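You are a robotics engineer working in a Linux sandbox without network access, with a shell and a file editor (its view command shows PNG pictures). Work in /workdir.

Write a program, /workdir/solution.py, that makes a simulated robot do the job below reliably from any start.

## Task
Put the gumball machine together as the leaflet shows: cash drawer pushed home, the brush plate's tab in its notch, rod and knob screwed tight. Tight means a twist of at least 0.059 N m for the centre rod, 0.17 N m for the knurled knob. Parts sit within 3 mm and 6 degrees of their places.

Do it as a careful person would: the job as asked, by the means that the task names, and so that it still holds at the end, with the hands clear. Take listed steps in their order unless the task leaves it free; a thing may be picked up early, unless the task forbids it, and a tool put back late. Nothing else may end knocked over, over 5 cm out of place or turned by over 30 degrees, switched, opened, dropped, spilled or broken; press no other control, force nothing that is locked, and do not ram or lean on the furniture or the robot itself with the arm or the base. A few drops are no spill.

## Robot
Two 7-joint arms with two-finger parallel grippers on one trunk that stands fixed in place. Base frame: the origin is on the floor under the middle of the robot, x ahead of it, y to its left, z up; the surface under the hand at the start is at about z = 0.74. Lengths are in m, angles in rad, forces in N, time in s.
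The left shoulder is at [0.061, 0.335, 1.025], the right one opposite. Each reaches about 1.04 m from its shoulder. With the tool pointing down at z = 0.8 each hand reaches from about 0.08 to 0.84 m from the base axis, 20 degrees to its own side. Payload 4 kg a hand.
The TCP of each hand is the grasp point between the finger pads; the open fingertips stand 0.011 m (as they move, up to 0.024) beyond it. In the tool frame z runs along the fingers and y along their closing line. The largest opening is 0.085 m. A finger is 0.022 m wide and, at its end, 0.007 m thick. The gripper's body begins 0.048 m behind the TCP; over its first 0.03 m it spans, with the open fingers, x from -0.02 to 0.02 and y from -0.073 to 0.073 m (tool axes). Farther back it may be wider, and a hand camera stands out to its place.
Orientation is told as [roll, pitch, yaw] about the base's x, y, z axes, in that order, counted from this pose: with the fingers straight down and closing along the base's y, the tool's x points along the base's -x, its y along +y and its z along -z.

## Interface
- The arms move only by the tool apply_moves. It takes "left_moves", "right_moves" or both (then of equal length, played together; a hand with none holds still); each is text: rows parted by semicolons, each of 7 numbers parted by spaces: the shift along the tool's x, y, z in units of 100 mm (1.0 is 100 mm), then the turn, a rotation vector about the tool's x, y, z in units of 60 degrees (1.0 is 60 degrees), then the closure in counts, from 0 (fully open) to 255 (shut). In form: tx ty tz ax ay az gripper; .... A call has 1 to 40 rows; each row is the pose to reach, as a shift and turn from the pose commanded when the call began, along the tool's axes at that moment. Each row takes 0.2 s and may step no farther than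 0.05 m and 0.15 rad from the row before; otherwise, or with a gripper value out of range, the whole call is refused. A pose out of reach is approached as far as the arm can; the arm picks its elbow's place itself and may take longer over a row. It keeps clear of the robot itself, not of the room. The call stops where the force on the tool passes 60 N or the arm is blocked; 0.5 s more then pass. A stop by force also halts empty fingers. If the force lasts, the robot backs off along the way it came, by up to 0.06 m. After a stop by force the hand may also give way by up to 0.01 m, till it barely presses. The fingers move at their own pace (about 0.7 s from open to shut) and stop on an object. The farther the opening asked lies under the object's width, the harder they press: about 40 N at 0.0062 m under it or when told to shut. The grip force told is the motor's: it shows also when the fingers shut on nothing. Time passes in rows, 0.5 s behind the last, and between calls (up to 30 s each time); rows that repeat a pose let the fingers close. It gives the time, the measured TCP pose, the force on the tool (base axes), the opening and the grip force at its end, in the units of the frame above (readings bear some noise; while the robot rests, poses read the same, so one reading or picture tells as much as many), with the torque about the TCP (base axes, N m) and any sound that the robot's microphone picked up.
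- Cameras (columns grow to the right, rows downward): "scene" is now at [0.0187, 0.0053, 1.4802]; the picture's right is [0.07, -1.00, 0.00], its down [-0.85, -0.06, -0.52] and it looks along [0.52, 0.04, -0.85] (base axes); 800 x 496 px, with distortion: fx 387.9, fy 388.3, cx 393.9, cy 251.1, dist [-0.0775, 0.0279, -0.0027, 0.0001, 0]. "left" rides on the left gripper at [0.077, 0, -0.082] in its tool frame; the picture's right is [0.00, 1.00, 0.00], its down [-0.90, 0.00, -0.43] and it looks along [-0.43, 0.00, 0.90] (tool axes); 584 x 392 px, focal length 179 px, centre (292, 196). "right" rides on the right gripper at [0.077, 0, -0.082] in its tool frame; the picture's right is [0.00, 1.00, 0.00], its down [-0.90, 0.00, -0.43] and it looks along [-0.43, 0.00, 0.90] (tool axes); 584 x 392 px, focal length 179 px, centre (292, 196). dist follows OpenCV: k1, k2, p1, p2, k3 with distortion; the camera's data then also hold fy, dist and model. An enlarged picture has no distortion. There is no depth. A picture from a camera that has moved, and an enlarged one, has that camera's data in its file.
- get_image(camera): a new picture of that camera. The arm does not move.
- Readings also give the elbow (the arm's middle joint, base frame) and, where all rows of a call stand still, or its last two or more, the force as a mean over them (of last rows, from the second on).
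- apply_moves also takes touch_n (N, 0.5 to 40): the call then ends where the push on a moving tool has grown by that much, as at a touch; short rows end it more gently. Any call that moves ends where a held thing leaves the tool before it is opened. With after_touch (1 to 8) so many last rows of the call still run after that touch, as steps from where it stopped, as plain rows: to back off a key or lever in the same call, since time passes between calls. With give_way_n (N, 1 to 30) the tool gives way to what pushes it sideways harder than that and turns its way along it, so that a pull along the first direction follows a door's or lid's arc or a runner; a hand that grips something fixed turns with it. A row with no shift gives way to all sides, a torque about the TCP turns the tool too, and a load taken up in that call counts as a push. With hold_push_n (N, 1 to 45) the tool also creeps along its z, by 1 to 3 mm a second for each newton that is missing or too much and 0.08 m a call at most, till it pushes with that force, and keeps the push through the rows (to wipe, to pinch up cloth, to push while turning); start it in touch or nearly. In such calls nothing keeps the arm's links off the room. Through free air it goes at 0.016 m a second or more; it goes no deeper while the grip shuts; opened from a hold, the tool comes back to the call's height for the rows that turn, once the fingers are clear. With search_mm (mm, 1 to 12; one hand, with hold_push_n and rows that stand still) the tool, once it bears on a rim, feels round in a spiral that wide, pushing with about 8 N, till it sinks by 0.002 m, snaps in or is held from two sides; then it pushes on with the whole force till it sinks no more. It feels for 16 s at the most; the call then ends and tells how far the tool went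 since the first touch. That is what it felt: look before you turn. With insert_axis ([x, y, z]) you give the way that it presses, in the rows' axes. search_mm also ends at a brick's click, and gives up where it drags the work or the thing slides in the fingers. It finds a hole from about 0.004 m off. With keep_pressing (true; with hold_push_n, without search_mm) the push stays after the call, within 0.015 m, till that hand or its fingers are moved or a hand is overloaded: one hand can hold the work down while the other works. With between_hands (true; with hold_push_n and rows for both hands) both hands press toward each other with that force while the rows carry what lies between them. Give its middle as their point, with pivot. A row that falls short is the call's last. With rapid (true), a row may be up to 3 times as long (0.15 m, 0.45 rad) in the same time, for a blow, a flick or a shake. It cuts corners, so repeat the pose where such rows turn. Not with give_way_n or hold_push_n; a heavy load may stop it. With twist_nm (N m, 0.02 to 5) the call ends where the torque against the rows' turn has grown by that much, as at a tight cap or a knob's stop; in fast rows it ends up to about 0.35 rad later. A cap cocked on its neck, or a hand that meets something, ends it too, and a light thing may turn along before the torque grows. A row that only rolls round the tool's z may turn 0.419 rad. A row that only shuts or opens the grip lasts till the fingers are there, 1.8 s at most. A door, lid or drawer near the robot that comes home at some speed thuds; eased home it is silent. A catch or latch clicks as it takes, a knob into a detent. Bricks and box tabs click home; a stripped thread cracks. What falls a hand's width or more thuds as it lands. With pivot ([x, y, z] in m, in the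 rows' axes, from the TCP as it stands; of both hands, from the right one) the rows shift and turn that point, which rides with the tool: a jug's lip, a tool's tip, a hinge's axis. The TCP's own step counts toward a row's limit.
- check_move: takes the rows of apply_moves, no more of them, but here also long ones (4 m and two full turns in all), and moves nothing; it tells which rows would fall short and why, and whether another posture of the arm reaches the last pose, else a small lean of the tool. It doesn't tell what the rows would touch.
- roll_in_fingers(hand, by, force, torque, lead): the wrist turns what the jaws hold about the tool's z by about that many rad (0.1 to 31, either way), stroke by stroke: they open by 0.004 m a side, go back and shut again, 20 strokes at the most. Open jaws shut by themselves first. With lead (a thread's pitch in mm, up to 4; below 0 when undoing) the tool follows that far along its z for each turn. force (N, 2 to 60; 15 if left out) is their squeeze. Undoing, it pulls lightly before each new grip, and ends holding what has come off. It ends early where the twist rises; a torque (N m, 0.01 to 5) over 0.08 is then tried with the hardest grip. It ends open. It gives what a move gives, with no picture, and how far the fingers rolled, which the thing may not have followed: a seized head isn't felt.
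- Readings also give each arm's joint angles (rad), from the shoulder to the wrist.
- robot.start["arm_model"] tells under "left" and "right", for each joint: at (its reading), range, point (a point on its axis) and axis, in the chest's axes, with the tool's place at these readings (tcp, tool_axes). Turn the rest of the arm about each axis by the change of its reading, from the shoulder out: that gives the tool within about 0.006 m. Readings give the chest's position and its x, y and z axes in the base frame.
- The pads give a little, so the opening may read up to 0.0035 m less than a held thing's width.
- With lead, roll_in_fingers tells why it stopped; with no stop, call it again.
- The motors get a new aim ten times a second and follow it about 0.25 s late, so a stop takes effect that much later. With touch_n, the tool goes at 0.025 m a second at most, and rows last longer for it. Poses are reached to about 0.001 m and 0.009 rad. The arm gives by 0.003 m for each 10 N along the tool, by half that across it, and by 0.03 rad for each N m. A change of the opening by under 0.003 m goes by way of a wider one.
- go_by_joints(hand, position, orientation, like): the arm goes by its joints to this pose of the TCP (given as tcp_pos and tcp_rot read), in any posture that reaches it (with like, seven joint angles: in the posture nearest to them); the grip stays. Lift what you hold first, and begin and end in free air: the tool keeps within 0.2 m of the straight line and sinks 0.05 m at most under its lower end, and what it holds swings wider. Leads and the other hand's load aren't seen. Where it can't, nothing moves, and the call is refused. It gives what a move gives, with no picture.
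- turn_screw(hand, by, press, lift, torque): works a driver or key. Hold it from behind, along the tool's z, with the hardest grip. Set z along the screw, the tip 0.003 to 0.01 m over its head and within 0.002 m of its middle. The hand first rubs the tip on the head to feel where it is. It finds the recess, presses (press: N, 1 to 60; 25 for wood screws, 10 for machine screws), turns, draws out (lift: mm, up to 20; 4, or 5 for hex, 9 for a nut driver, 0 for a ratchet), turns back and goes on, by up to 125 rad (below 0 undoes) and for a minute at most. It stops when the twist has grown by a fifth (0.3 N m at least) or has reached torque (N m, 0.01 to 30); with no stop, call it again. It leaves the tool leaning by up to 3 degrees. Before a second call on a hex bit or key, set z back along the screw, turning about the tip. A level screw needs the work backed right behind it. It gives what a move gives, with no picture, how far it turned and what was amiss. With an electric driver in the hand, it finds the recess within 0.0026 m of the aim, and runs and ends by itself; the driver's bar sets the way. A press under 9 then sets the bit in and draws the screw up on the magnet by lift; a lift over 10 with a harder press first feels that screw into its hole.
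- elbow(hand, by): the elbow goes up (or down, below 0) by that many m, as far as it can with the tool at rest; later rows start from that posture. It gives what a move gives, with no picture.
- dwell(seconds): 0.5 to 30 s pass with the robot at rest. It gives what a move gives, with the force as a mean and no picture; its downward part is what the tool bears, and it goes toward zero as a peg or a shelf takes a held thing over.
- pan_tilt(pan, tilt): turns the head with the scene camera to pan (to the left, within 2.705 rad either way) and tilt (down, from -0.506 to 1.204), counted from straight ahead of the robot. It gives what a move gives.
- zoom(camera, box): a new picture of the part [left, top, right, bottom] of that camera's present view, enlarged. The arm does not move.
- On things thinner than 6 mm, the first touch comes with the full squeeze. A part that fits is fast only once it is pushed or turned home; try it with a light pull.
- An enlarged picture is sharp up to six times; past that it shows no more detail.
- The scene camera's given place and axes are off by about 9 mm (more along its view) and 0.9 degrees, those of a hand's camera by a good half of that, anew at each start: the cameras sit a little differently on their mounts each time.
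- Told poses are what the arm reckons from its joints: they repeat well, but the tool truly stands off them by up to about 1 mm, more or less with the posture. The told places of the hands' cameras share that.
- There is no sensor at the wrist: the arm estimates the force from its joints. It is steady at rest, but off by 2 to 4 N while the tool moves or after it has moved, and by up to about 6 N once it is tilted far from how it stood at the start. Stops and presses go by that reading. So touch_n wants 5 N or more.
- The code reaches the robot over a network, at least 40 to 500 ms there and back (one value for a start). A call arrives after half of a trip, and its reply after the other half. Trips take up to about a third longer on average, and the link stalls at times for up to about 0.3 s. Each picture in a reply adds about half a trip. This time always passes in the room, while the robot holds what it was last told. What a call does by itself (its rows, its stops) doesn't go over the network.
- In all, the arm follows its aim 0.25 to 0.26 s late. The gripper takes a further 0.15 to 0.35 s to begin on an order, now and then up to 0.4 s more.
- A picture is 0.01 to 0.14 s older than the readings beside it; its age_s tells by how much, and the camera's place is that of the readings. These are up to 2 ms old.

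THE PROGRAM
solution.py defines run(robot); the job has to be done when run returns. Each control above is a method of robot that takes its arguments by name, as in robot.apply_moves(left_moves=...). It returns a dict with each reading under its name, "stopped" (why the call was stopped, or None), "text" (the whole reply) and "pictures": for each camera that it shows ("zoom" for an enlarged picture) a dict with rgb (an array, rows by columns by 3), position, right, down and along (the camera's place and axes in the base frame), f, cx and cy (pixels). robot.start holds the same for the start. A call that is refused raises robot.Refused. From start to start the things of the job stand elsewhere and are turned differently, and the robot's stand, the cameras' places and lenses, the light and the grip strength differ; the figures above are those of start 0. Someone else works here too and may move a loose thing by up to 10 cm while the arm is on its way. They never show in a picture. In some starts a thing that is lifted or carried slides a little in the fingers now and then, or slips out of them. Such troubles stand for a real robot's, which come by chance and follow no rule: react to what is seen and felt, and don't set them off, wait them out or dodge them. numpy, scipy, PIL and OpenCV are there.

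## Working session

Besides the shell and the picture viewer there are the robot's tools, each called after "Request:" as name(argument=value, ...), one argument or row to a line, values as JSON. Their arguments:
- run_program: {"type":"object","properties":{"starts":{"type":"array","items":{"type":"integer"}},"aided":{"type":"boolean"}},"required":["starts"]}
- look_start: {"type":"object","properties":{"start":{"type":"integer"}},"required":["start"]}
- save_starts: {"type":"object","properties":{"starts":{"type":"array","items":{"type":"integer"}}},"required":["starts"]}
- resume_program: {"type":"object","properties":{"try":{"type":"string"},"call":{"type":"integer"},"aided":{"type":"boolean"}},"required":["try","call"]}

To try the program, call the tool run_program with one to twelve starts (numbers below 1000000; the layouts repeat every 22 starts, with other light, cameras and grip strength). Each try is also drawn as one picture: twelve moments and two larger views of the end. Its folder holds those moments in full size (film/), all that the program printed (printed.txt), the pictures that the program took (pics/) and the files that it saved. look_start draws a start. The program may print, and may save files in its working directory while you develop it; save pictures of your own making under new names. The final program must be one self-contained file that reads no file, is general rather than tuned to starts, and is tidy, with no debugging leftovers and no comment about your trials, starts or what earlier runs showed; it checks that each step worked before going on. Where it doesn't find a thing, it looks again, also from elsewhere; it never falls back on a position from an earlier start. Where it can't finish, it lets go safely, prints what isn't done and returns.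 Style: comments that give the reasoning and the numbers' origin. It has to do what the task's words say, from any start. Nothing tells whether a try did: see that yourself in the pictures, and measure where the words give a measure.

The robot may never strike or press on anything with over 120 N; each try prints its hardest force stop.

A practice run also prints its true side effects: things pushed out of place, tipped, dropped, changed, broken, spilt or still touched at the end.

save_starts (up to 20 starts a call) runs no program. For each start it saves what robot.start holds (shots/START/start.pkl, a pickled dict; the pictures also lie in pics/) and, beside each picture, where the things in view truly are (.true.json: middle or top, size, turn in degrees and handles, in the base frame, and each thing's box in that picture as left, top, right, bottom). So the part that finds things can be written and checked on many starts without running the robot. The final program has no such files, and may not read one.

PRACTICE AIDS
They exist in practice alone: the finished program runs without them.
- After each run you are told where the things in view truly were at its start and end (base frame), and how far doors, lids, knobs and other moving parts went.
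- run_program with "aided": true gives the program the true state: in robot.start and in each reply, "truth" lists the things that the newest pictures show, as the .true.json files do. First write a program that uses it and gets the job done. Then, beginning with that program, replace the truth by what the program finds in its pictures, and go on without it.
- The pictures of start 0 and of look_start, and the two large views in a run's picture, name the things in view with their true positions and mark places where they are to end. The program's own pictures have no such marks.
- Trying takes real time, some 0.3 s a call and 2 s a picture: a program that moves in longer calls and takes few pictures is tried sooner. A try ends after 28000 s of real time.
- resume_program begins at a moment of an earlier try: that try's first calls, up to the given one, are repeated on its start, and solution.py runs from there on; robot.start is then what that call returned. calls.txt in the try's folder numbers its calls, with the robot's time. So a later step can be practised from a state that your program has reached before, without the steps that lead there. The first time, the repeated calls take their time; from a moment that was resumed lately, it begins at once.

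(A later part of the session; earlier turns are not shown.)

```bash
cd /workdir; cat src/s5_arm.py src/s6_plan.py
```

```text
# ---------------------------------------------------------------- the arms
# A hand's pose is (x, y, z, heading, tilt, cant). With no tilt and cant the fingers point down,
# and the heading is the way from the TCP to the hand's camera. A tilt swings the fingers toward
# the camera's side, a cant sideways. Changing the heading alone keeps a held part level.

UPPER_ARM, FOREARM, HAND = 0.4208, 0.3143, 0.3095   # from the arm's model
STRETCH = 0.718                                     # shoulder to wrist; the straight arm has 0.735


def tool_frame(pose):
    c, s = np.cos(pose[3]), np.sin(pose[3])
    return frame(pose[:3], np.array([[c, s, 0], [s, -c, 0], [0, 0, -1]]) @ spin([pose[5], pose[4], 0]))


def pose_of(tool, heading):
    """The pose of this tool frame, with its heading within half a turn of the given one."""
    heading += wrap(np.arctan2(tool[1, 0] + tool[0, 1], tool[0, 0] - tool[1, 1]) - heading)
    level = tool_frame([0, 0, 0, heading, 0, 0])
    cant, tilt, _ = Rotation.from_matrix(level[:3, :3].T @ tool[:3, :3]).as_rotvec()
    return np.r_[tool[:3, 3], heading, tilt, cant]


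def shifted(pose, shift):
    return np.r_[pose[:3] + shift, pose[3:]]


def backed(pose, distance):
    """The pose, drawn back along the fingers."""
    return shifted(pose, -distance * tool_frame(pose)[:3, 2])


def look_pose(point, heading, tilt, height):
    """The pose, this high over the point, whose camera has the point clear of the fingers:
    0.27 rad from their direction."""
    camera = 0.077 * np.array([np.cos(tilt), np.sin(tilt)]) + 0.082 * np.array([-np.sin(tilt), np.cos(tilt)])
    ahead = camera[0] + (height + camera[1]) * np.tan(tilt - 0.27)
    return np.r_[point - ahead * unit(heading) + height * UP, heading, tilt, 0]


def between(a, b, step, turn):
    """Even steps from pose a to pose b, without a."""
    count = max(1, int(np.ceil(max(norm((b - a)[:3]) / step, norm((b - a)[3:]) / turn))))
    return [a + (b - a) * (i + 1) / count for i in range(count)]


def fingertip(opening):
    """How far the fingertips stand beyond the TCP. They swing on links 57 mm long."""
    return np.sqrt(0.05715 ** 2 - (opening / 2 - 0.0055) ** 2) - 0.0324


def finger_solids(opening):
    """What of the hand its camera sees: pads, fingers, links and palm, in the tool's frame."""
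    half, tip = opening / 2 / MM, fingertip(opening) / MM
    right = [corners(-12, 12, half - 0.3, half + 8, tip - 38, tip + 0.5),
             corners(-14, 14, half + 5, half + 19, tip - 60, tip - 17),
             np.r_[corners(-20, 20, half - 1, half + 32, tip - 44, tip - 42), corners(-20, 20, 5, 75, -62, -58)]]
    return [solid * MM for solid in (*right, *(solid * [1, -1, 1] for solid in right),
                                     corners(-38, 38, -40, 40, -85, -48))]


def hand_lumps(opening):
    """The hand as lumps (x, y, z, level radius, half height) in the tool's frame."""
    half, tip = opening / 2 / MM, fingertip(opening) / MM
    right = [(6, half + 4, tip - 6, 7), (-6, half + 4, tip - 6, 7), (0, half + 8, tip - 28, 13),
             (0, half + 14, tip - 55, 20), (0, 53, -58, 21), (0, 22, -68, 21), (52, 22, -150, 26)]
    middle = [(0, 0, -116, 39), (0, 0, -170, 48), (0, 0, -240, 50),     # palm and wrist
              (90, 0, -94, 20), (62, 0, -95, 16), (-38, 0, -98, 18)]    # camera, bracket, plug
    lumps = np.array(right + [(x, -y, z, r) for x, y, z, r in right] + middle) * MM
    return lumps[:, [0, 1, 2, 3, 3]]


class Arm:
    """One arm, its hand and the hand's camera."""

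    def __init__(self, robot, side):
        self.robot, self.side = robot, side
        self.sign = 1 if side == 'left' else -1
        self.shoulder = np.array([0.061, 0.335 * self.sign, 1.025])
        # High, and out of the scene camera's view and the other arm's way.
        self.parking = np.array([0.67, 0.32 * self.sign, 1.24, 0, 0.7, 0])
        self.read(robot.start)
        self.pose = self.real       # as commanded
        self.closure = 0
        self.whole_picture = robot.start['pictures'][side]
        self.camera = np.linalg.inv(self.tool) @ camera_of(self.whole_picture)
        self.mount = np.zeros(6)
        self.calibrated = False
        self.load = None            # the name of the part in the fingers,
        self.held = None            # and its frame in the tool's
        self.exit = []              # the poses that lead out of a tight place

    def read(self, reply):
        turn = Rotation.from_euler('xyz', reply[self.side + '_tcp_rot']).as_matrix()
        self.tool = frame(reply[self.side + '_tcp_pos'], turn @ np.diag([-1.0, 1, -1]))
        self.opening = reply[self.side + '_opening']
        # The last joint is mid-range when the camera is on the far side, so it tells the winding.
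        self.real = pose_of(self.tool, self.azimuth(self.tool[:3, 3])
                            - self.sign * reply[self.side + '_joint angles'][6])

    def azimuth(self, point):
        return np.arctan2(point[1] - self.shoulder[1], point[0] - self.shoulder[0])

    def pose_for(self, part, held):
        """The pose that brings a part, held so, to this frame."""
        return pose_of(part @ np.linalg.inv(held), self.azimuth(part[:3, 3]))

    def wrist(self, pose):
        """The wrist as seen from the shoulder, and the least and greatest level distance that it
        can have at its height. Nearer in, the upper arm would stand upright and flip over."""
        wrist = backed(pose, HAND)[:3] - self.shoulder
        least = UPPER_ARM * np.sin(0.2) + np.sqrt(max(
            FOREARM ** 2 - (UPPER_ARM * np.cos(0.2) - wrist[2]) ** 2, 0.2 ** 2))
        return wrist, least, np.sqrt(max(STRETCH ** 2 - wrist[2] ** 2, least ** 2))

    def reaches(self, pose):
        """Whether the arm takes this pose with some way left in every joint."""
        wrist, least, most = self.wrist(pose)
        azimuth = np.arctan2(wrist[1], wrist[0])
        if not least - MM <= norm(wrist[:2]) <= most + MM or abs(pose[3] - azimuth) > 2.55:
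            return False
        slope = np.arctan2(wrist[2], norm(wrist[:2])) - np.arccos(
            (FOREARM ** 2 + wrist @ wrist - UPPER_ARM ** 2) / (2 * FOREARM * norm(wrist)))
        forearm = np.cos(slope) * unit(azimuth) + np.sin(slope) * UP
        return 0.3 < np.arccos(np.clip(forearm @ tool_frame(pose)[:3, 2], -1, 1)) < 1.95

    def in_reach(self, pose):
        """The pose, shifted toward the shoulder or away from it as far as the reach demands."""
        wrist, least, most = self.wrist(pose)
        distance = norm(wrist[:2])
        return shifted(pose, wrist * [1, 1, 0] * (np.clip(distance, least, most) / distance - 1))

    def play(self, poses, **options):
        """One row for each pose. Returns why the arm stopped short, or None."""
        while poses:
            # A call has 40 rows at most, and its turns stay under half a turn to be unambiguous.
            count = next((i for i, pose in enumerate(poses[:40]) if abs(pose[3] - self.pose[3]) > 2.8), 40)
            batch, poses = poses[:count], poses[count:]
            back = np.linalg.inv(tool_frame(self.pose))
            rows = []
            for pose in batch:
                change = back @ tool_frame(pose)
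                row = np.r_[change[:3, 3] * 10, Rotation.from_matrix(change[:3, :3]).as_rotvec() * 3 / np.pi]
                rows.append(' '.join(f'{value:.5f}' for value in row) + f' {self.closure}')
            reply = self.robot.apply_moves(**{self.side + '_moves': ';'.join(rows)}, **options)
            self.read(reply)
            off = self.real - batch[-1]
            stopped = reply['stopped']
            if 'hold_push_n' not in options and (norm(off[:3]) > 0.008 or norm(off[3:]) > 0.08):
                stopped = stopped or 'the arm fell short'
            # After a stop or a push, the commanded pose has followed the hand.
            self.pose = self.real if stopped or 'hold_push_n' in options else batch[-1]
            if self.load and self.opening < GRIPS[self.load].width - 0.005:
                name, self.load = self.load, None
                raise Setback(f'the {name} has slipped out of the fingers', name)
            if stopped:
                return stopped
        return None

    def move(self, *goals, speed=0.15, touch=None):
        """Goes straight from goal to goal. With touch (N), returns whether it met something."""
        poses = [self.pose]
        for goal in goals:
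            poses += between(poses[-1], goal, speed * 0.2, 0.13)
        stopped = self.play(poses[1:], **({'touch_n': touch} if touch else {}))
        if stopped and not touch:
            raise Setback(f'the {self.side} arm was stopped: {stopped}')
        return bool(stopped)

    def leave(self):
        """Backs out of a tight place."""
        way, self.exit = self.exit, []
        self.move(*way, speed=0.08)

    def press(self, poses, force, **options):
        """Plays these poses while it pushes straight down."""
        down = [round(float(value), 4) for value in -self.tool[2, :3]]
        self.play(poses, hold_push_n=force, insert_axis=down, **options)

    def set_fingers(self, opening):
        """A count of closure is 0.335 mm."""
        self.closure = int(np.clip(round((0.0853 - opening) / 0.000335), 0, 255))
        self.play([self.pose])

    def release(self, opening):
        self.load = None
        self.set_fingers(opening)

    def roll(self, angle, torque):
        """Screws with the fingers. Returns how far they turned, and whether the twist was reached."""
        self.load = None
        reply = self.robot.roll_in_fingers(hand=self.side, by=angle, force=15, torque=torque,
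                                           lead=float(np.copysign(PITCH / MM, angle)))
        self.read(reply)
        self.pose = self.real
        self.closure = int(np.clip(round((0.0853 - self.opening) / 0.000335), 0, 255))
        return reply['fingers rolled'], 'twist' in (reply['stopped'] or '')

    def view(self, points):
        """An enlarged picture of these points. The camera's frame is taken from the hand's at
        rest, so that what is measured in it goes with the poses that the hand is sent to."""
        self.read(self.robot.dwell(seconds=0.5))
        told = self.tool @ self.camera
        box = zoom_box(self.whole_picture, told @ frame(self.mount[:3], spin(self.mount[3:])), points)
        view = View(self.robot.zoom(camera=self.side, box=box)['pictures']['zoom'], told, self.mount)
        view.hidden = view.fingers = view.outline(self.tool, finger_solids(self.opening))
        return view


# ---------------------------------------------------------------- planning

ORDER = ('drawer', 'wheel', 'plate', 'rod', 'globe', 'ring', 'lid', 'knob')

# How a part is gripped: its width there, and the opening to come with; the height of the lowest
# corner of the fingertips, and the middle of the contact, in the part's frame; the headings, as
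# first and step from the part's x, or None for any; the greatest tilt with which it is mounted.
Grip = namedtuple('Grip', 'width opening low point headings lean')
GRIPS = dict(
    body=Grip(0.014, 0.036, 0.086, (0, 0, 0.094), None, 0.3),                   # by its post
    drawer=Grip(0.013, 0.034, 0.004, (0.0445, 0, 0.012), (0, np.pi), 0.3),      # by its handle
    wheel=Grip(0.024, 0.044, 0.013, (0, 0, 0.020), None, 0.3),                  # by the hubs,
    plate=Grip(0.033, 0.050, 0.0045, (0, 0, 0.010), (0, np.pi / 2), 0.15),      # clear of the springs
    rod=Grip(0.012, 0.040, 0.074, (0, 0, 0.092), (np.pi / 2, np.pi / 3), 0.6),  # across the flats
    globe=Grip(0.052, 0.076, 0.102, (0, 0, 0.108), None, 0.3),                  # by its neck
    ring=Grip(0.060, 0.080, 0.002, (0, 0, 0.008), None, 0.15),
    lid=Grip(0.022, 0.042, 0.0175, (0, 0, 0.022), None, 0.15),                  # by its boss
    knob=Grip(0.0245, 0.046, 0.004, (0, 0, 0.009), None, 0.0))

# Heights of a part's foot over the body's, found by touch: when home, and when it hovers clear of
# the stud that it goes over. Rod and knob bear on their threads this much above home.
SEAT = dict(drawer=0.012, wheel=0.078, plate=0.089, rod=0.104, globe=0.094, ring=0.1975, lid=0.205, knob=0.231)
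HOVER = dict(drawer=0.020, wheel=0.122, plate=0.122, rod=0.122, globe=0.250, ring=0.248, lid=0.248, knob=0.248)
THREAD = dict(rod=0.006, knob=0.006)
PITCH = 0.001
STROKE = 0.8        # how far the wrist turns at a stroke when the fingers screw
# The drawer's middle before the body's axis: hovering clear of the plinth, with its end on the
# plinth's lip, far enough in to stay when let go, and home.
DRAWER_CLEAR, DRAWER_LIP, DRAWER_IN, DRAWER_HOME = 0.120, 0.1055, 0.050, 0.0242
BACK = 0.075        # a hand comes from this far behind its grip, where its camera sees all the part
RAISE = 0.035       # a part is lifted straight up by this, which also frees the rod from its peg
TILTS = (0, 0.15, -0.15, 0.3, -0.3, 0.45, 0.6, 0.75)

Plan = namedtuple('Plan', 'cost arm grip goal')     # goal: the frame that the part is carried to


def seat_of(name, body, height=None, out=DRAWER_HOME, yaw=0.0):
    """A part's frame on the body, home unless told otherwise."""
    return body @ upright((out * (name == 'drawer'), 0), yaw, SEAT[name] if height is None else height)


def grip_pose(name, part, heading, tilt):
    grip = GRIPS[name]
    middle = put(part, np.array(grip.point))
    # The pads are 22 mm wide, so a tilt lowers one corner.
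    height = grip.low - grip.point[2] + fingertip(grip.width) * np.cos(tilt) + 0.011 * abs(np.sin(tilt))
    return np.r_[middle + height * (UP - np.tan(tilt) * unit(heading)), heading, tilt, 0]


def part_lumps(name, pose):
    """A part as flat lumps along its foot."""
    lumps = []
    for x, y, length, width, rounding, _ in SHAPES[name].columns:
        short = max(min(length, width), 0.008 * (length > 0))
        spots = product(*(np.linspace(-1, 1, 2 * int(np.ceil(size / 0.03)) + 1) * size if size > 0 else [0]
                          for size in (length - short, width - short)))
        lumps += [(x + u, y + v, 0, rounding + 1.25 * short, 0) for u, v in spots]
    return placed(pose, np.array(lumps))


def placed(pose, lumps):
    return np.c_[put(pose, lumps[:, :3]), lumps[:, 3:]]


def along(poses, lumps):
    """The lumps of a hand and its load, at each of these poses."""
    return np.array([placed(tool_frame(pose), lumps) for pose in poses])


def laden(name, held):
    return np.r_[hand_lumps(GRIPS[name].width), part_lumps(name, held)]


def gaps(lumps, things):
    """For each pose's lumps, how far they keep from these things (name: frame) or over them."""
    least = np.full(lumps.shape[:-2], 1.0)
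    for name, pose in things.items():
        columns = SHAPES[name].columns
        local = put(np.linalg.inv(pose), lumps[..., None, :3])
        beside = norm(np.maximum(abs(local[..., :2] - columns[:, :2]) - columns[:, 2:4], 0), axis=-1)
        gap = np.maximum(beside - columns[:, 4] - lumps[..., 3:4], local[..., 2] - columns[:, 5] - lumps[..., 4:])
< truncated lines 291-344 >
...      plans.append(Plan(cost + 0.1 * np.allclose(arm.pose, arm.parking), arm, pose, None))
        return cheapest(plan for plan in plans if plan.cost < np.inf)

    def sighting(self, arm, hover, things):
        """A pose near the hovering one, from which the camera sees past the held part."""
        lumps, others = laden(arm.load, arm.held), without(things, arm.load)
        poses = [shifted(hover, rise * UP - back * unit(hover[3]))
                 for back, rise in product((0.045, 0.025), (0.005, 0.04))]
        return next((pose for pose in poses if self.price(arm, [pose], lumps, others) < np.inf), hover)

    def screwing(self, name, things):
        """A plan to turn a part that sits on its thread, with room for the wrist's strokes."""
        part, plans = seat_of(name, things['body'], SEAT[name] + THREAD[name]), []
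        for arm, turn in product(self.arms, steps(1.5, 0.5)):
            poses = [grip_pose(name, part, arm.azimuth(part[:3, 3]) + turn + stroke, 0)
                     for stroke in (0, -STROKE, STROKE)]
            cost = self.price(arm, poses, hand_lumps(GRIPS[name].opening), around(things, name, part))
            plans.append(Plan(cost, arm, poses[0], None))
        return cheapest(plan for plan in plans if plan.cost < np.inf)

    def grips(self, name, part, things, lean=np.inf):
        """The ways to pick this part up, the best first."""
        grip, plans = GRIPS[name], []
        for arm in self.arms:
            azimuth = arm.azimuth(part[:3, 3])
            if grip.headings:
                first, step = grip.headings
                headings = azimuth + wrap(yaw_of(part) + first + np.arange(0, 6.28, step) - azimuth)
            else:
                headings = azimuth + steps(2.4, 0.3)
            for heading, tilt in product(headings, TILTS):
                if abs(tilt) <= lean:
                    pose = grip_pose(name, part, heading, tilt)
                    poses = [pose, backed(pose, BACK / 2), backed(pose, BACK), shifted(pose, RAISE * UP)]
                    cost = self.price(arm, poses, hand_lumps(grip.opening), around(things, name, part))
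                    # With a finger between its springs, the plate has little play.
                    cost += 0.7 * (name == 'plate' and abs(wrap(heading - yaw_of(part), np.pi)) < 0.1)
                    plans.append(Plan(cost, arm, pose, None))
        return sorted((plan for plan in plans if plan.cost < np.inf), key=lambda plan: plan.cost)

    def mounting(self, arm, name, held, things):
        """The cheapest way for this arm to mount a part that it holds so: cost and hovering frame."""
        body = things['body']
        if name == 'drawer':
            stops = [seat_of(name, body, HOVER[name], DRAWER_CLEAR), seat_of(name, body, out=DRAWER_LIP),
                     seat_of(name, body, out=0.08), seat_of(name, body, out=DRAWER_IN)]
            poses = [arm.pose_for(stop, held) for stop in stops]
            poses.append(shifted(poses[0], 0.05 * UP))
            cost = max(self.price(arm, poses, hand_lumps(GRIPS[name].opening), without(things, name)),
                       self.price(arm, poses, laden(name, held), without(things, name, 'body')))
            # With the camera over the drawer rather than behind its handle, both it and the body show.
            return cost + 0.2 * (held[0, 0] > 0), stops[0]
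        yaws = [0.0]
        if name != 'plate':
            yaws = (arm.azimuth(body[:3, 3]) - arm.pose_for(body, held)[3]) + np.array([0, 0.5, -0.5, 1, -1, 1.6, -1.6])
        beside = around(things, name, body)
        options = []
        for yaw in yaws:
            stops = [seat_of(name, body, height, yaw=yaw) for height in (HOVER[name], SEAT[name])]
            poses = [arm.pose_for(stop, held) for stop in stops]
            options.append((self.price(arm, poses, hand_lumps(GRIPS[name].opening), beside), stops[0]))
            if options[-1][0] < abs(poses[0][4]) + 0.05:
                break
        return min(options, key=lambda option: option[0])

    def direct(self, name, part, things):
        """The best plan to pick the part up and mount it in one go, or None."""
        plans, tried = [], set()
        for plan in self.grips(name, part, things, GRIPS[name].lean):
            # A round part can be mounted with any heading, so one grip for each arm and tilt will do.
            key = (plan.arm.side, plan.grip[4], plan.grip[3] * (name in ('drawer', 'plate')))
            if key not in tried:
                tried.add(key)
                cost, goal = self.mounting(plan.arm, name, np.linalg.inv(tool_frame(plan.grip)) @ part, things)
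                plans.append(plan._replace(cost=plan.cost + cost, goal=goal))
        return cheapest(plan for plan in plans if plan.cost < np.inf)

    def nominal(self, arm, name, part, tilt):
        """Whether the arm reaches a part at this frame with its camera on the far side."""
        return arm.reaches(grip_pose(name, part, arm.azimuth(part[:3, 3]), tilt))

    def mounters(self, name, body):
        """The arms and tilts that reach over the body with this part."""
        over = body @ upright((0, 0), z=HOVER[name] + 0.004)
        return [(arm, tilt) for arm, tilt in product(self.arms, TILTS)
                if 0 <= tilt <= GRIPS[name].lean and self.nominal(arm, name, over, tilt)]

    def aside(self, name, things, lanes, site):
        """A plan to set the part down clear of the lanes, if possible where it can be mounted from
        once the body stands at the site."""
        part, shape, others = things[name], SHAPES[name], without(things, name)
        spots = CELLS[::5, ::5][self.table.top[::5, ::5] > shape.radius + 0.02]
        lumps = np.c_[spots, np.tile([shape.radius, 0], (len(spots), 1))][:, None]
        free = np.minimum(gaps(lumps, others), gaps(lumps, {'body': site}) - 0.01)
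        free = np.minimum(free, lookup(self.table.room, spots) - shape.radius - 0.01)
        if len(lanes):
            beside = norm(spots[:, None, :2] - lanes[:, :2], axis=2) - lanes[:, 3] - shape.radius
            free = np.minimum(free, np.maximum(beside, lanes[:, 2] - lanes[:, 4] - TABLE - shape.height).min(axis=1))
        # A spot is good if it is near, roomy and at an easy reach for an arm that can mount the part.
        helpers = [arm for arm, _ in self.mounters(name, site)] or self.arms
        strain = np.min([abs(norm(spots[:, :2] - arm.shoulder[:2], axis=1) - 0.53) for arm in helpers], axis=0)
        way = norm(spots[:, :2] - part[:2, 3], axis=1)
        cost = way + 12 * np.maximum(0.05 - free, 0) + 6 * np.maximum(strain - 0.11, 0)
        grips = {}
        for plan in self.grips(name, part, things):
            grips.setdefault((plan.arm.side, plan.grip[4], plan.grip[3] * bool(GRIPS[name].headings)), plan)
        grips = list(grips.values())
        grips = [plan for plan in grips if plan.cost < grips[0].cost + 0.5][:8]
        plans, stopgap = [], None
        for i in [i for i in np.argsort(cost) if free[i] > 0.022]:
            if plans and cost[i] + grips[0].cost > cheapest(plans).cost or len(plans) > 5:
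                break
            for plan, turn in product(grips, (0, 0.6, -0.6, 1.2, -1.2, 1.9, -1.9)):
                held = np.linalg.inv(tool_frame(plan.grip)) @ part
                goal = upright(spots[i], yaw_of(part) + plan.arm.azimuth(spots[i]) + turn - plan.grip[3])
                pose = plan.arm.pose_for(goal, held)
                extra = self.price(plan.arm, [pose, backed(pose, BACK), shifted(pose, RAISE * UP)],
                                   hand_lumps(GRIPS[name].opening), others)
                if extra == np.inf:
                    continue
                option = plan._replace(cost=plan.cost + extra + cost[i], goal=goal)
                stopgap = stopgap or (option if way[i] > 0.04 else None)
                # What blocks the drawer now is cleared away before its turn.
                later = {'body': site} if len(lanes) else {**others, 'body': site}
                onward = self.direct(name, goal, later)
                if onward:
                    plans.append(option._replace(cost=option.cost + onward.cost))
                if not GRIPS[name].headings:
                    break
        return cheapest(plans) or stopgap

    def pushing(self, things):
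        """A plan for shut fingertips to push the drawer home; its pose is the one at the end."""
        drawer, plans = seat_of('drawer', things['body']), []
        out = drawer[:3, 0]
        for arm, side, tilt in product(self.arms, (0, np.pi), TILTS[:6]):
            azimuth = arm.azimuth(drawer[:3, 3])
            pose = grip_pose('drawer', drawer, azimuth + wrap(yaw_of(drawer) + side - azimuth), tilt)
            # From the grip on the handle to behind it: its last 7.5 mm, half a pad, and what a
            # tilt brings forward of the pad over the handle's height.
            pose = shifted(pose, out * (0.0075 + 0.011 / np.cos(tilt) + 0.007 * abs(np.tan(tilt))))
            poses = [pose, shifted(pose, 0.036 * out), shifted(pose, 0.036 * out + 0.06 * UP)]
            plans.append(Plan(self.price(arm, poses, hand_lumps(0.0), without(things, 'drawer')), arm, pose, None))
        return cheapest(plan for plan in plans if plan.cost < np.inf)

    def drawer_lane(self, fixed):
        """The cost and the lumps of the easiest way to put the drawer in, or None."""
        drawer, options = seat_of('drawer', fixed['body']), []
        push = self.pushing(fixed)
        for arm, side, tilt in product(self.arms if push else (), (0, np.pi), TILTS[:5]):
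            held = np.linalg.inv(tool_frame(grip_pose('drawer', drawer, yaw_of(drawer) + side, tilt))) @ drawer
            options.append((self.mounting(arm, 'drawer', held, fixed)[0], arm, held))
        cost, arm, held = min(options, key=lambda option: option[0], default=(np.inf, None, None))
        if cost == np.inf:
            return None
        poses = [arm.pose_for(seat_of('drawer', fixed['body'], out=out), held)
                 for out in np.linspace(DRAWER_IN, DRAWER_CLEAR, 4)]
        lumps = np.r_[hand_lumps(GRIPS['drawer'].opening), part_lumps('drawer', held)]
        return cost + push.cost, np.vstack([*along(poses, lumps), *along([push.grip], hand_lumps(0.0))])

    def site(self, things):
        """Where the body is to stand. Returns its frame, the lanes that its way there and the
        drawer's need, and the parts in those. Each part to be handled twice costs 1."""
        body = things['body']
        fixed = {name: things[name] for name in ('block', 'rod') if name in things}
        loose = without(things, 'body', *fixed)
        picks = {name: {(arm, tilt) for arm, tilt in product(self.arms, TILTS)
                        if self.nominal(arm, name, moved(things[name], np.r_[RAISE * UP, 0, 0, 0]), tilt)}
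                 for name in ORDER[1:] if name in things}
        options = []
        for shift in product(steps(0.24, 0.02), steps(0.24, 0.02), [0]):
            site, way = moved(body, np.r_[shift, 0, 0, 0]), norm(shift)
            if way and (way < 0.025 or lookup(self.table.top, site[:3, 3]) < 0.09
                        or lookup(self.table.room, site[:3, 3]) < 0.13):
                continue
            # A slid body ends a few mm off its aim, so it is aimed well inside the reach.
            spare = moved(site, np.r_[0.012 * unit(0.0) * bool(way), 0, 0, 0])
            able = {name: set(self.mounters(name, spare)) for name in ORDER[1:]}
            if not all(able.values()) or 'rod' in picks and not able['rod'] & picks['rod']:
                continue
            track = np.vstack([part_lumps('body', moved(body, np.r_[np.array(shift) * share, 0, 0, 0]))
                               for share in np.linspace(0.3, 1, 2 + int(way / 0.03))])[:None if way else 0]
            if way and gaps(track, fixed) < 0.008:
                continue
            blockers = {name for name in loose if way and gaps(track, {name: loose[name]}) < 0.008}
            twice = {name for name in picks if not able[name] & picks[name]}
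            options.append((0.7 * bool(way) + 6 * way, blockers, twice, site, track))
        best = None
        for cost, blockers, twice, site, track in sorted(options, key=lambda o: o[0] + len(o[1] | o[2])):
            if best and cost + len(blockers | twice) > best[0]:
                break
            lane = self.drawer_lane({**fixed, 'body': site})
            if lane:
                blockers = blockers | {name for name in without(loose, 'drawer')
                                       if gaps(lane[1], {name: loose[name]}) < 0.01}
                cost += lane[0] + len(blockers | twice)
                if not best or cost < best[0]:
                    best = (cost, site, np.r_[track, lane[1]], sorted(blockers))
        if not best:
            raise GiveUp('there is no place for the body where the hands can work on it')
        return best[1:]

    def route(self, arm, goal, lumps, things, least):
        """Poses that lead up, over and down to the goal: as low as the things allow, but at
        least this high. Near tall things the hand turns on a detour toward the robot."""
        def polar(pose):
            azimuth = arm.azimuth(pose)
            return np.r_[norm(pose[:2] - arm.shoulder[:2]), azimuth / 2, pose[2], pose[3] - azimuth, pose[4:]]

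        def plain(pose):
            return np.r_[arm.shoulder[:2] + pose[0] * unit(2 * pose[1])[:2], pose[2], pose[3] + 2 * pose[1], pose[4:]]

        start, end = polar(arm.pose), polar(goal)
        best = None
        for height, detour in product(np.arange(least, 1.2, 0.025), (0, 0.5, 1)):
            up, over = (np.r_[pose[:2], max(pose[2], height), pose[3:]] for pose in (start, end))
            place = (up[:3] + over[:3]) / 2
            place[:2] += detour * (np.array([0.5, -0.2 * arm.sign]) - place[:2])
            stops = [start, up, *([np.r_[place, up[3:]], np.r_[place, over[3:]]] if detour else []), over, end]
            poses = [arm.pose] + [arm.in_reach(plain(pose)) for a, b in zip(stops, stops[1:]) if norm(b - a) > 1e-4
                                  for pose in between(a, b, 0.022, 0.09)] + [goal]
            swept = along(poses, lumps)
            way = np.r_[0, np.cumsum(norm(np.diff(poses, axis=0)[:, :2], axis=1))]
            lacks = []
            for gap in (gaps(swept, things), self.room(swept)):
                # Near its ends, a way needs no more room than they have.
                need = np.minimum(0.022, np.minimum(gap[0] + way / 3, gap[-1] + (way[-1] - way) / 3) - 0.003)
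                lacks.append(max((need - gap).max(), 0))
            cost = 50 * lacks[0] + 10 * lacks[1] + height + 0.05 * detour
            if not best or cost < best[0]:
                best = (cost, lacks[0], poses[1:])
            if best[0] <= height + 0.025:
                break
        if best[1] > 0.012:
            raise Setback(f'the {arm.side} hand has no free way')
        return best[2]
```

```bash
cd /workdir; sed -n 76,142p src/s6_plan.py; cat src/s7_scout.py
```

```text
    """For each pose's lumps, how far they keep from these things (name: frame) or over them."""
    least = np.full(lumps.shape[:-2], 1.0)
    for name, pose in things.items():
        columns = SHAPES[name].columns
        local = put(np.linalg.inv(pose), lumps[..., None, :3])
        beside = norm(np.maximum(abs(local[..., :2] - columns[:, :2]) - columns[:, 2:4], 0), axis=-1)
        gap = np.maximum(beside - columns[:, 4] - lumps[..., 3:4], local[..., 2] - columns[:, 5] - lumps[..., 4:])
        least = np.minimum(least, gap.min(axis=(-2, -1)))
    return least


def without(things, *names):
    return {name: pose for name, pose in things.items() if name not in names}


def around(things, name, pose):
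    """The things that a hand at this part has to keep clear of: not those that it sits on."""
    return {other: place for other, place in things.items()
            if other != name and (name == 'drawer' or apart(place, pose) > 0.03)}


def cheapest(plans):
    return min(plans, key=lambda plan: plan.cost, default=None)


class Planner:
    """Chooses grips, places and ways. things always maps names to frames."""

    def __init__(self, arms, table):
        self.arms, self.table = arms, table

    def room(self, lumps):
        return (lookup(self.table.room, lumps) - lumps[..., 3]).min(axis=-1)

    def price(self, arm, poses, lumps, things):
        """What speaks against these poses: little room, tilt, a wound wrist. Infinite if they
        are out of reach or touch something."""
        if not all(arm.reaches(pose) for pose in poses):
            return np.inf
        swept = along(poses, lumps)
        # The chart of tall things errs on the safe side: the leaflet leans away.
        gap = min(gaps(swept, things).min(), self.room(swept).min() + 0.005)
        if gap < 0.004 or (swept[..., 2] - swept[..., 4])[swept[..., 4] > 0.015].min() < TABLE + 0.005:
            return np.inf
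        return (40 * max(0.022 - gap, 0) + abs(poses[0][4])
                + 0.05 * (poses[0][3] - arm.azimuth(poses[0])) ** 2)

    def lookout(self, point, things, arms=None, side=None):
        """A plan to look at this point from above all loose things; with side, half a radian
        aslant from that direction."""
        plans = []
        for arm in arms or self.arms:
            azimuth = arm.azimuth(point)
            if side is None:
                stances = product(azimuth + np.array([0, 0.7, -0.7]), (0.25, 0.5, 0.7, 0.9))
            else:
                stances = ((azimuth + wrap(side + np.pi - azimuth), 0.77), (azimuth + wrap(side - azimuth), -0.23))
            for (heading, tilt), z in product(stances, (0.94, 1.03)):
                pose = look_pose(point, heading, tilt, max(z - point[2], 0.1))
                cost = self.price(arm, [pose], hand_lumps(0.085), things) + z
                plans.append(Plan(cost + 0.1 * np.allclose(arm.pose, arm.parking), arm, pose, None))
        return cheapest(plan for plan in plans if plan.cost < np.inf)

    def sighting(self, arm, hover, things):
        """A pose near the hovering one, from which the camera sees past the held part."""
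        lumps, others = laden(arm.load, arm.held), without(things, arm.load)
        poses = [shifted(hover, rise * UP - back * unit(hover[3]))


# ---------------------------------------------------------------- keeping track

SEARCH = ('body', 'block', 'lid', 'wheel', 'drawer', 'ring', 'plate', 'globe', 'knob')  # the plainest first
# A part matches by 0.35 to 0.8 in the scene camera and by 0.5 to 0.9 in a hand's; other things
# seldom by more than 0.3.
LIKELY, SURE = 0.28, 0.4
# The views for measuring a camera's mount: turn, tilt, height over the part, shift to the side.
# Turns tell the camera's place, heights and tilts its direction. The last repeats the first.
ROUND = ((0, 0, 0.05, 0), (2, 0, 0.05, 0), (-2, 0, 0.05, 0), (0, 0, 0.19, 0.09), (0, 0, 0.19, -0.09),
         (0, 0.55, 0.06, 0), (0, 0, 0.05, 0))
MOUNT_UNITS = np.array([MM, MM, MM, 0.002, 0.002, 0.002])


def surroundings(shape, pose, margin):
    """Points that span the part and a margin round it."""
    return (put(pose, shape.hull)[:, None] + margin * unit(np.arange(4) * np.pi / 2)).reshape(-1, 3)


class Scout:
    """Moves the arms about and knows where the things are."""

    def __init__(self, robot):
        self.robot = robot
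        self.arms = [Arm(robot, side) for side in ('left', 'right')]
        self.things = {}            # name: frame
        self.mounted = []           # the parts that are on the machine
        self.mistaken = []          # names and frames that a closer look has ruled out
        self.close_ups = {}         # name: the arm and the view that it was last inspected with
        self.scene_mount = np.zeros(6)
        self.doubt = 0.035          # how far the scene camera errs on the table, till it is measured
        self.scene_box = None
        self.planner = None

    def go(self, arm, goal):
        """Takes a hand to the goal, with the other out of the way. An empty hand travels above
        all loose things, wherever they may have been put; a part is carried as low as it can be."""
        for other in self.arms:
            if other is not arm and not np.allclose(other.pose, other.parking):
                self.travel(other, other.parking)
        self.travel(arm, goal)

    def travel(self, arm, goal):
        lumps = laden(arm.load, arm.held) if arm.load else hand_lumps(arm.opening)
        least = min(arm.pose[2], goal[2]) if arm.load else TABLE + 0.19
        stopped = arm.play(self.planner.route(arm, goal, lumps, without(self.things, arm.load), least))
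        if stopped:
            raise Setback(f'the {arm.side} arm was stopped: {stopped}')

    def park(self):
        for arm in self.arms:
            if not np.allclose(arm.pose, arm.parking):
                if self.planner:
                    self.travel(arm, arm.parking)
                else:       # the hands begin above everything
                    arm.move(np.r_[0.52, 0.3 * arm.sign, 1.12, 0, 0, 0], arm.parking)

    def note(self, name, pose):
        """Notes a thing's frame, and those of the things that ride on it."""
        if name == 'body' and name in self.things:
            change = pose @ np.linalg.inv(self.things[name])
            self.things.update({part: change @ self.things[part] for part in self.mounted})
        rod = self.things.get('rod')
        if name == 'block' and 'rod' not in self.mounted and (rod is None or abs(rod[2, 3] - TABLE - PEG) < MM):
            self.things['rod'] = moved(pose, np.r_[PEG * UP, 0, 0, 0])
        self.things[name] = pose

    def scene_view(self):
        """An enlarged picture of the table from the head."""
        self.park()
        if not self.scene_box:
            self.robot.pan_tilt(pan=0.1, tilt=0.85)
            whole = self.robot.get_image(camera='scene')['pictures']['scene']
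            top = CELLS[Table(View(whole, camera_of(whole), self.scene_mount), {}).top > 0]
            top = top[norm(top[:, :2], axis=1) < 1.05]
            self.scene_box = zoom_box(whole, camera_of(whole), np.r_[top - 0.03 * UP, top + 0.1 * UP])
        picture = self.robot.zoom(camera='scene', box=self.scene_box)['pictures']['zoom']
        return View(picture, camera_of(picture), self.scene_mount)

    def chart(self, view):
        table = Table(view, self.things)
        table.room -= self.doubt
        self.planner = Planner(self.arms, table)

    def guesses(self, view, name, least):
        """The frames where this view shows the thing at least so well, the best first."""
        view.hide(without(self.things, name, *(self.mounted if name == 'body' else ['rod'] * (name == 'block'))))
        return [pose for match, pose in candidates(view, name, self.planner.table) if match > least
                and not any(name == other and apart(pose, place) < 0.015 for other, place in self.mistaken)][:3]

    def survey(self):
        """Looks over the table. What is new or has moved is then inspected by a hand."""
        view = self.scene_view()
        self.chart(view)
        known, news = dict(self.things), {}
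        for name in SEARCH:
            shape, least = SHAPES[name], LIKELY
            if name in self.mounted:
                continue
            if name in self.things:
                view.focus(self.things[name], self.things)
                match = view.match(shape, settle_on(view, shape, self.things[name], 0.003 + self.doubt))[0]
                if match > SURE:
                    continue
                least = max(LIKELY, match + 0.1)
            news[name] = self.guesses(view, name, least)
            if news[name]:
                self.note(name, news[name][0])
        if any(news.values()):
            self.chart(view)
        for name, poses in news.items():
            if not any(self.inspect(name, pose) for pose in poses):
                if name in known:
                    self.note(name, known[name])
                else:
                    self.things.pop(name, None)
                    self.hunt(name)

    def close_up(self, plan, name, guess):
        """Looks at a thing as planned. Returns the view, and the frame that it shows, or None."""
        shape, span = SHAPES[name], 0.012 + self.doubt
        self.go(plan.arm, plan.grip)
        view = plan.arm.view(surroundings(shape, guess, span))
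        view.focus(guess, without(self.things, name))
        # Till a camera's mount is measured, its height is off as well.
        pose = locate(view, shape, guess, span, 0.012 * (not plan.arm.calibrated))
        return view, pose if view.match(shape, pose)[0] > SURE else None

    def inspect(self, name, guess):
        """Has a hand look at the thing from above. Returns whether it is there."""
        plan = self.planner.lookout(put(guess, SHAPES[name].height * UP), self.things)
        view, pose = self.close_up(plan, name, guess) if plan else (None, None)
        if pose is not None:
            pose = upright(pose[:2, 3], yaw_of(pose), guess[2, 3])
            pose = self.face(pose) if name == 'body' else pose
        if pose is None:
            self.mistaken.append((name, guess))
            return False
        self.note(name, pose)
        self.close_ups[name] = (plan.arm, view)
        return True

    def face(self, body):
        """The body's frame with its four sides told apart, by looks across its corners: all
        sides are red but the one with the coin plate. None if that doesn't show."""
        sides = [upright(body[:2, 3], yaw_of(body) + i * np.pi / 2) for i in range(4)]
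        plate = np.array(list(product(steps(0.02, 0.004), [-0.051], 0.055 + steps(0.014, 0.002))))
        red = {}
        for i in (0, 2, 1, 3):
            plan = self.planner.lookout(put(body, 0.06 * UP), self.things, side=yaw_of(sides[i]) - np.pi / 4)
            view, seen = self.close_up(plan, 'body', body) if plan else (None, None)
            if seen is None:
                continue
            for side in (i, (i + 1) % 4):
                pixels = view.pixels(put(frame(seen[:3, 3], sides[side][:3, :3]), plate))
                shown = view.sample(1 - view.hidden, pixels) > 0
                if shown.mean() > 0.5:
                    red[side] = view.sample(view.colours['red'], pixels)[shown].mean()
            others = [side for side in range(4) if red.get(side, 0) < 0.6]
            bare = [side for side in others if side in red]
            if len(bare) == 1 or len(others) == 1:
                return sides[(bare or others)[0]]
        return None

    def hunt(self, name):
        """Goes over the table with the hand cameras, for a thing that the head doesn't see."""
        spots = CELLS[::50, ::50][self.planner.table.top[::50, ::50] > -0.04]
        # What the head can't see is most likely behind the body.
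        behind = self.things['body'][:3, 3] * [1.15, 1.15, 1] if 'body' in self.things else spots.mean(axis=0)
        for spot in sorted(spots, key=lambda spot: norm(spot - behind)):
            plan = self.planner.lookout(spot, self.things)
            if plan:
                self.go(plan.arm, plan.grip)
                view = plan.arm.view(spot + corners(-0.15, 0.15, -0.15, 0.15, 0, 0))
                if any(self.inspect(name, pose) for pose in self.guesses(view, name, LIKELY)):
                    return
        self.mistaken.clear()
        raise Setback(f'the {name} is not to be found')

    def calibrate(self, arm):
        """Measures the mount of a hand's camera: only the true one lets views from all round
        agree on where a part stands."""
        def poses_for(name):
            top = put(self.things[name], SHAPES[name].height * UP)
            azimuth = arm.azimuth(top)
            poses = [shifted(look_pose(top, azimuth + turn, tilt, height), side * unit(azimuth + np.pi / 2))
                     for turn, tilt, height, side in ROUND]
            return [pose for pose in map(arm.in_reach, poses)
                    if self.planner.price(arm, [pose], hand_lumps(0.085), self.things) < 0.25 + abs(pose[4])]

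        def merit(name):
            return len(poses_for(name)) - 8 * abs(norm(self.things[name][:2, 3] - arm.shoulder[:2]) - 0.52)

        name = max(('body', 'wheel', 'ring', 'drawer', 'lid', 'plate'), key=merit)
        shape, part, views, seen = SHAPES[name], self.things[name], [], []
        for pose in poses_for(name):
            self.go(arm, pose)
            views.append(arm.view(surroundings(shape, part, 0.02)))
            views[-1].focus(part, self.things)
            seen.append(settle_on(views[-1], shape, part, 0.021, lift=0.012))
            if views[-1].match(shape, seen[-1])[0] < SURE:
                raise Setback(f'the {name} is no longer where it was', name)
        mount, freedom = arm.mount, np.r_[SLIDE, TURN[:shape.period > 0]] * [MM, MM, MM, 0.02, 0.02, 0.02]

        def misses(x):
            for view in views:
                view.remount(mount + x[:6] * MOUNT_UNITS)
            return [view.misses(moved(part, x[6:] @ freedom), edges) for view, edges in zip(views, snapped)]

        for tolerance in (5, 0.5, 0.25):
            snapped = [view.snap(shape, pose, 0.8 * MM) for view, pose in zip(views, seen)]
            x = solve(lambda x: np.concatenate(misses(x)), 6 + len(freedom), tolerance)
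            worst = max(np.median(abs(miss)) if len(miss) else np.inf for miss in misses(x))
            mount, part = mount + x[:6] * MOUNT_UNITS, moved(part, x[6:] @ freedom)
            seen = [view.fit(shape, part, np.r_[SLIDE, LIFT], (1.5, 0.8)) for view in views]
        if len(views) < 4 or worst > 0.6:
            raise Setback(f'the views of the {arm.side} camera disagree', name)
        arm.mount, arm.calibrated = mount, True
        self.close_ups[name] = (arm, views[-1])
        for name, (other, view) in self.close_ups.items():
            if other is arm and name in self.things:
                view.remount(mount)
                self.note(name, settle_on(view, SHAPES[name], self.things[name], 0.015))

    def calibrate_scene(self):
        """Measures the mount of the scene camera on the things that the hands have measured."""
        view, pairs = self.scene_view(), []
        for name in SEARCH:
            view.hide({})
            seen = settle_on(view, SHAPES[name], self.things[name], self.doubt)
            if view.match(SHAPES[name], seen)[0] > SURE:
                pairs.append((self.things[name], view.snap(SHAPES[name], seen, 2 * MM)))
        if len(pairs) < 4:
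            raise Setback('the head sees too few of the parts')

        def misses(x):
            view.remount(self.scene_mount + x * MOUNT_UNITS)
            # The weight keeps the pull toward the told mount in proportion to the hands' errors.
            return 0.1 * np.concatenate([view.misses(pose, edges) for pose, edges in pairs])

        for tolerance in (2, 0.3, 0.1):
            self.scene_mount = self.scene_mount + solve(misses, 6, tolerance) * MOUNT_UNITS
        self.doubt = 0.0
```

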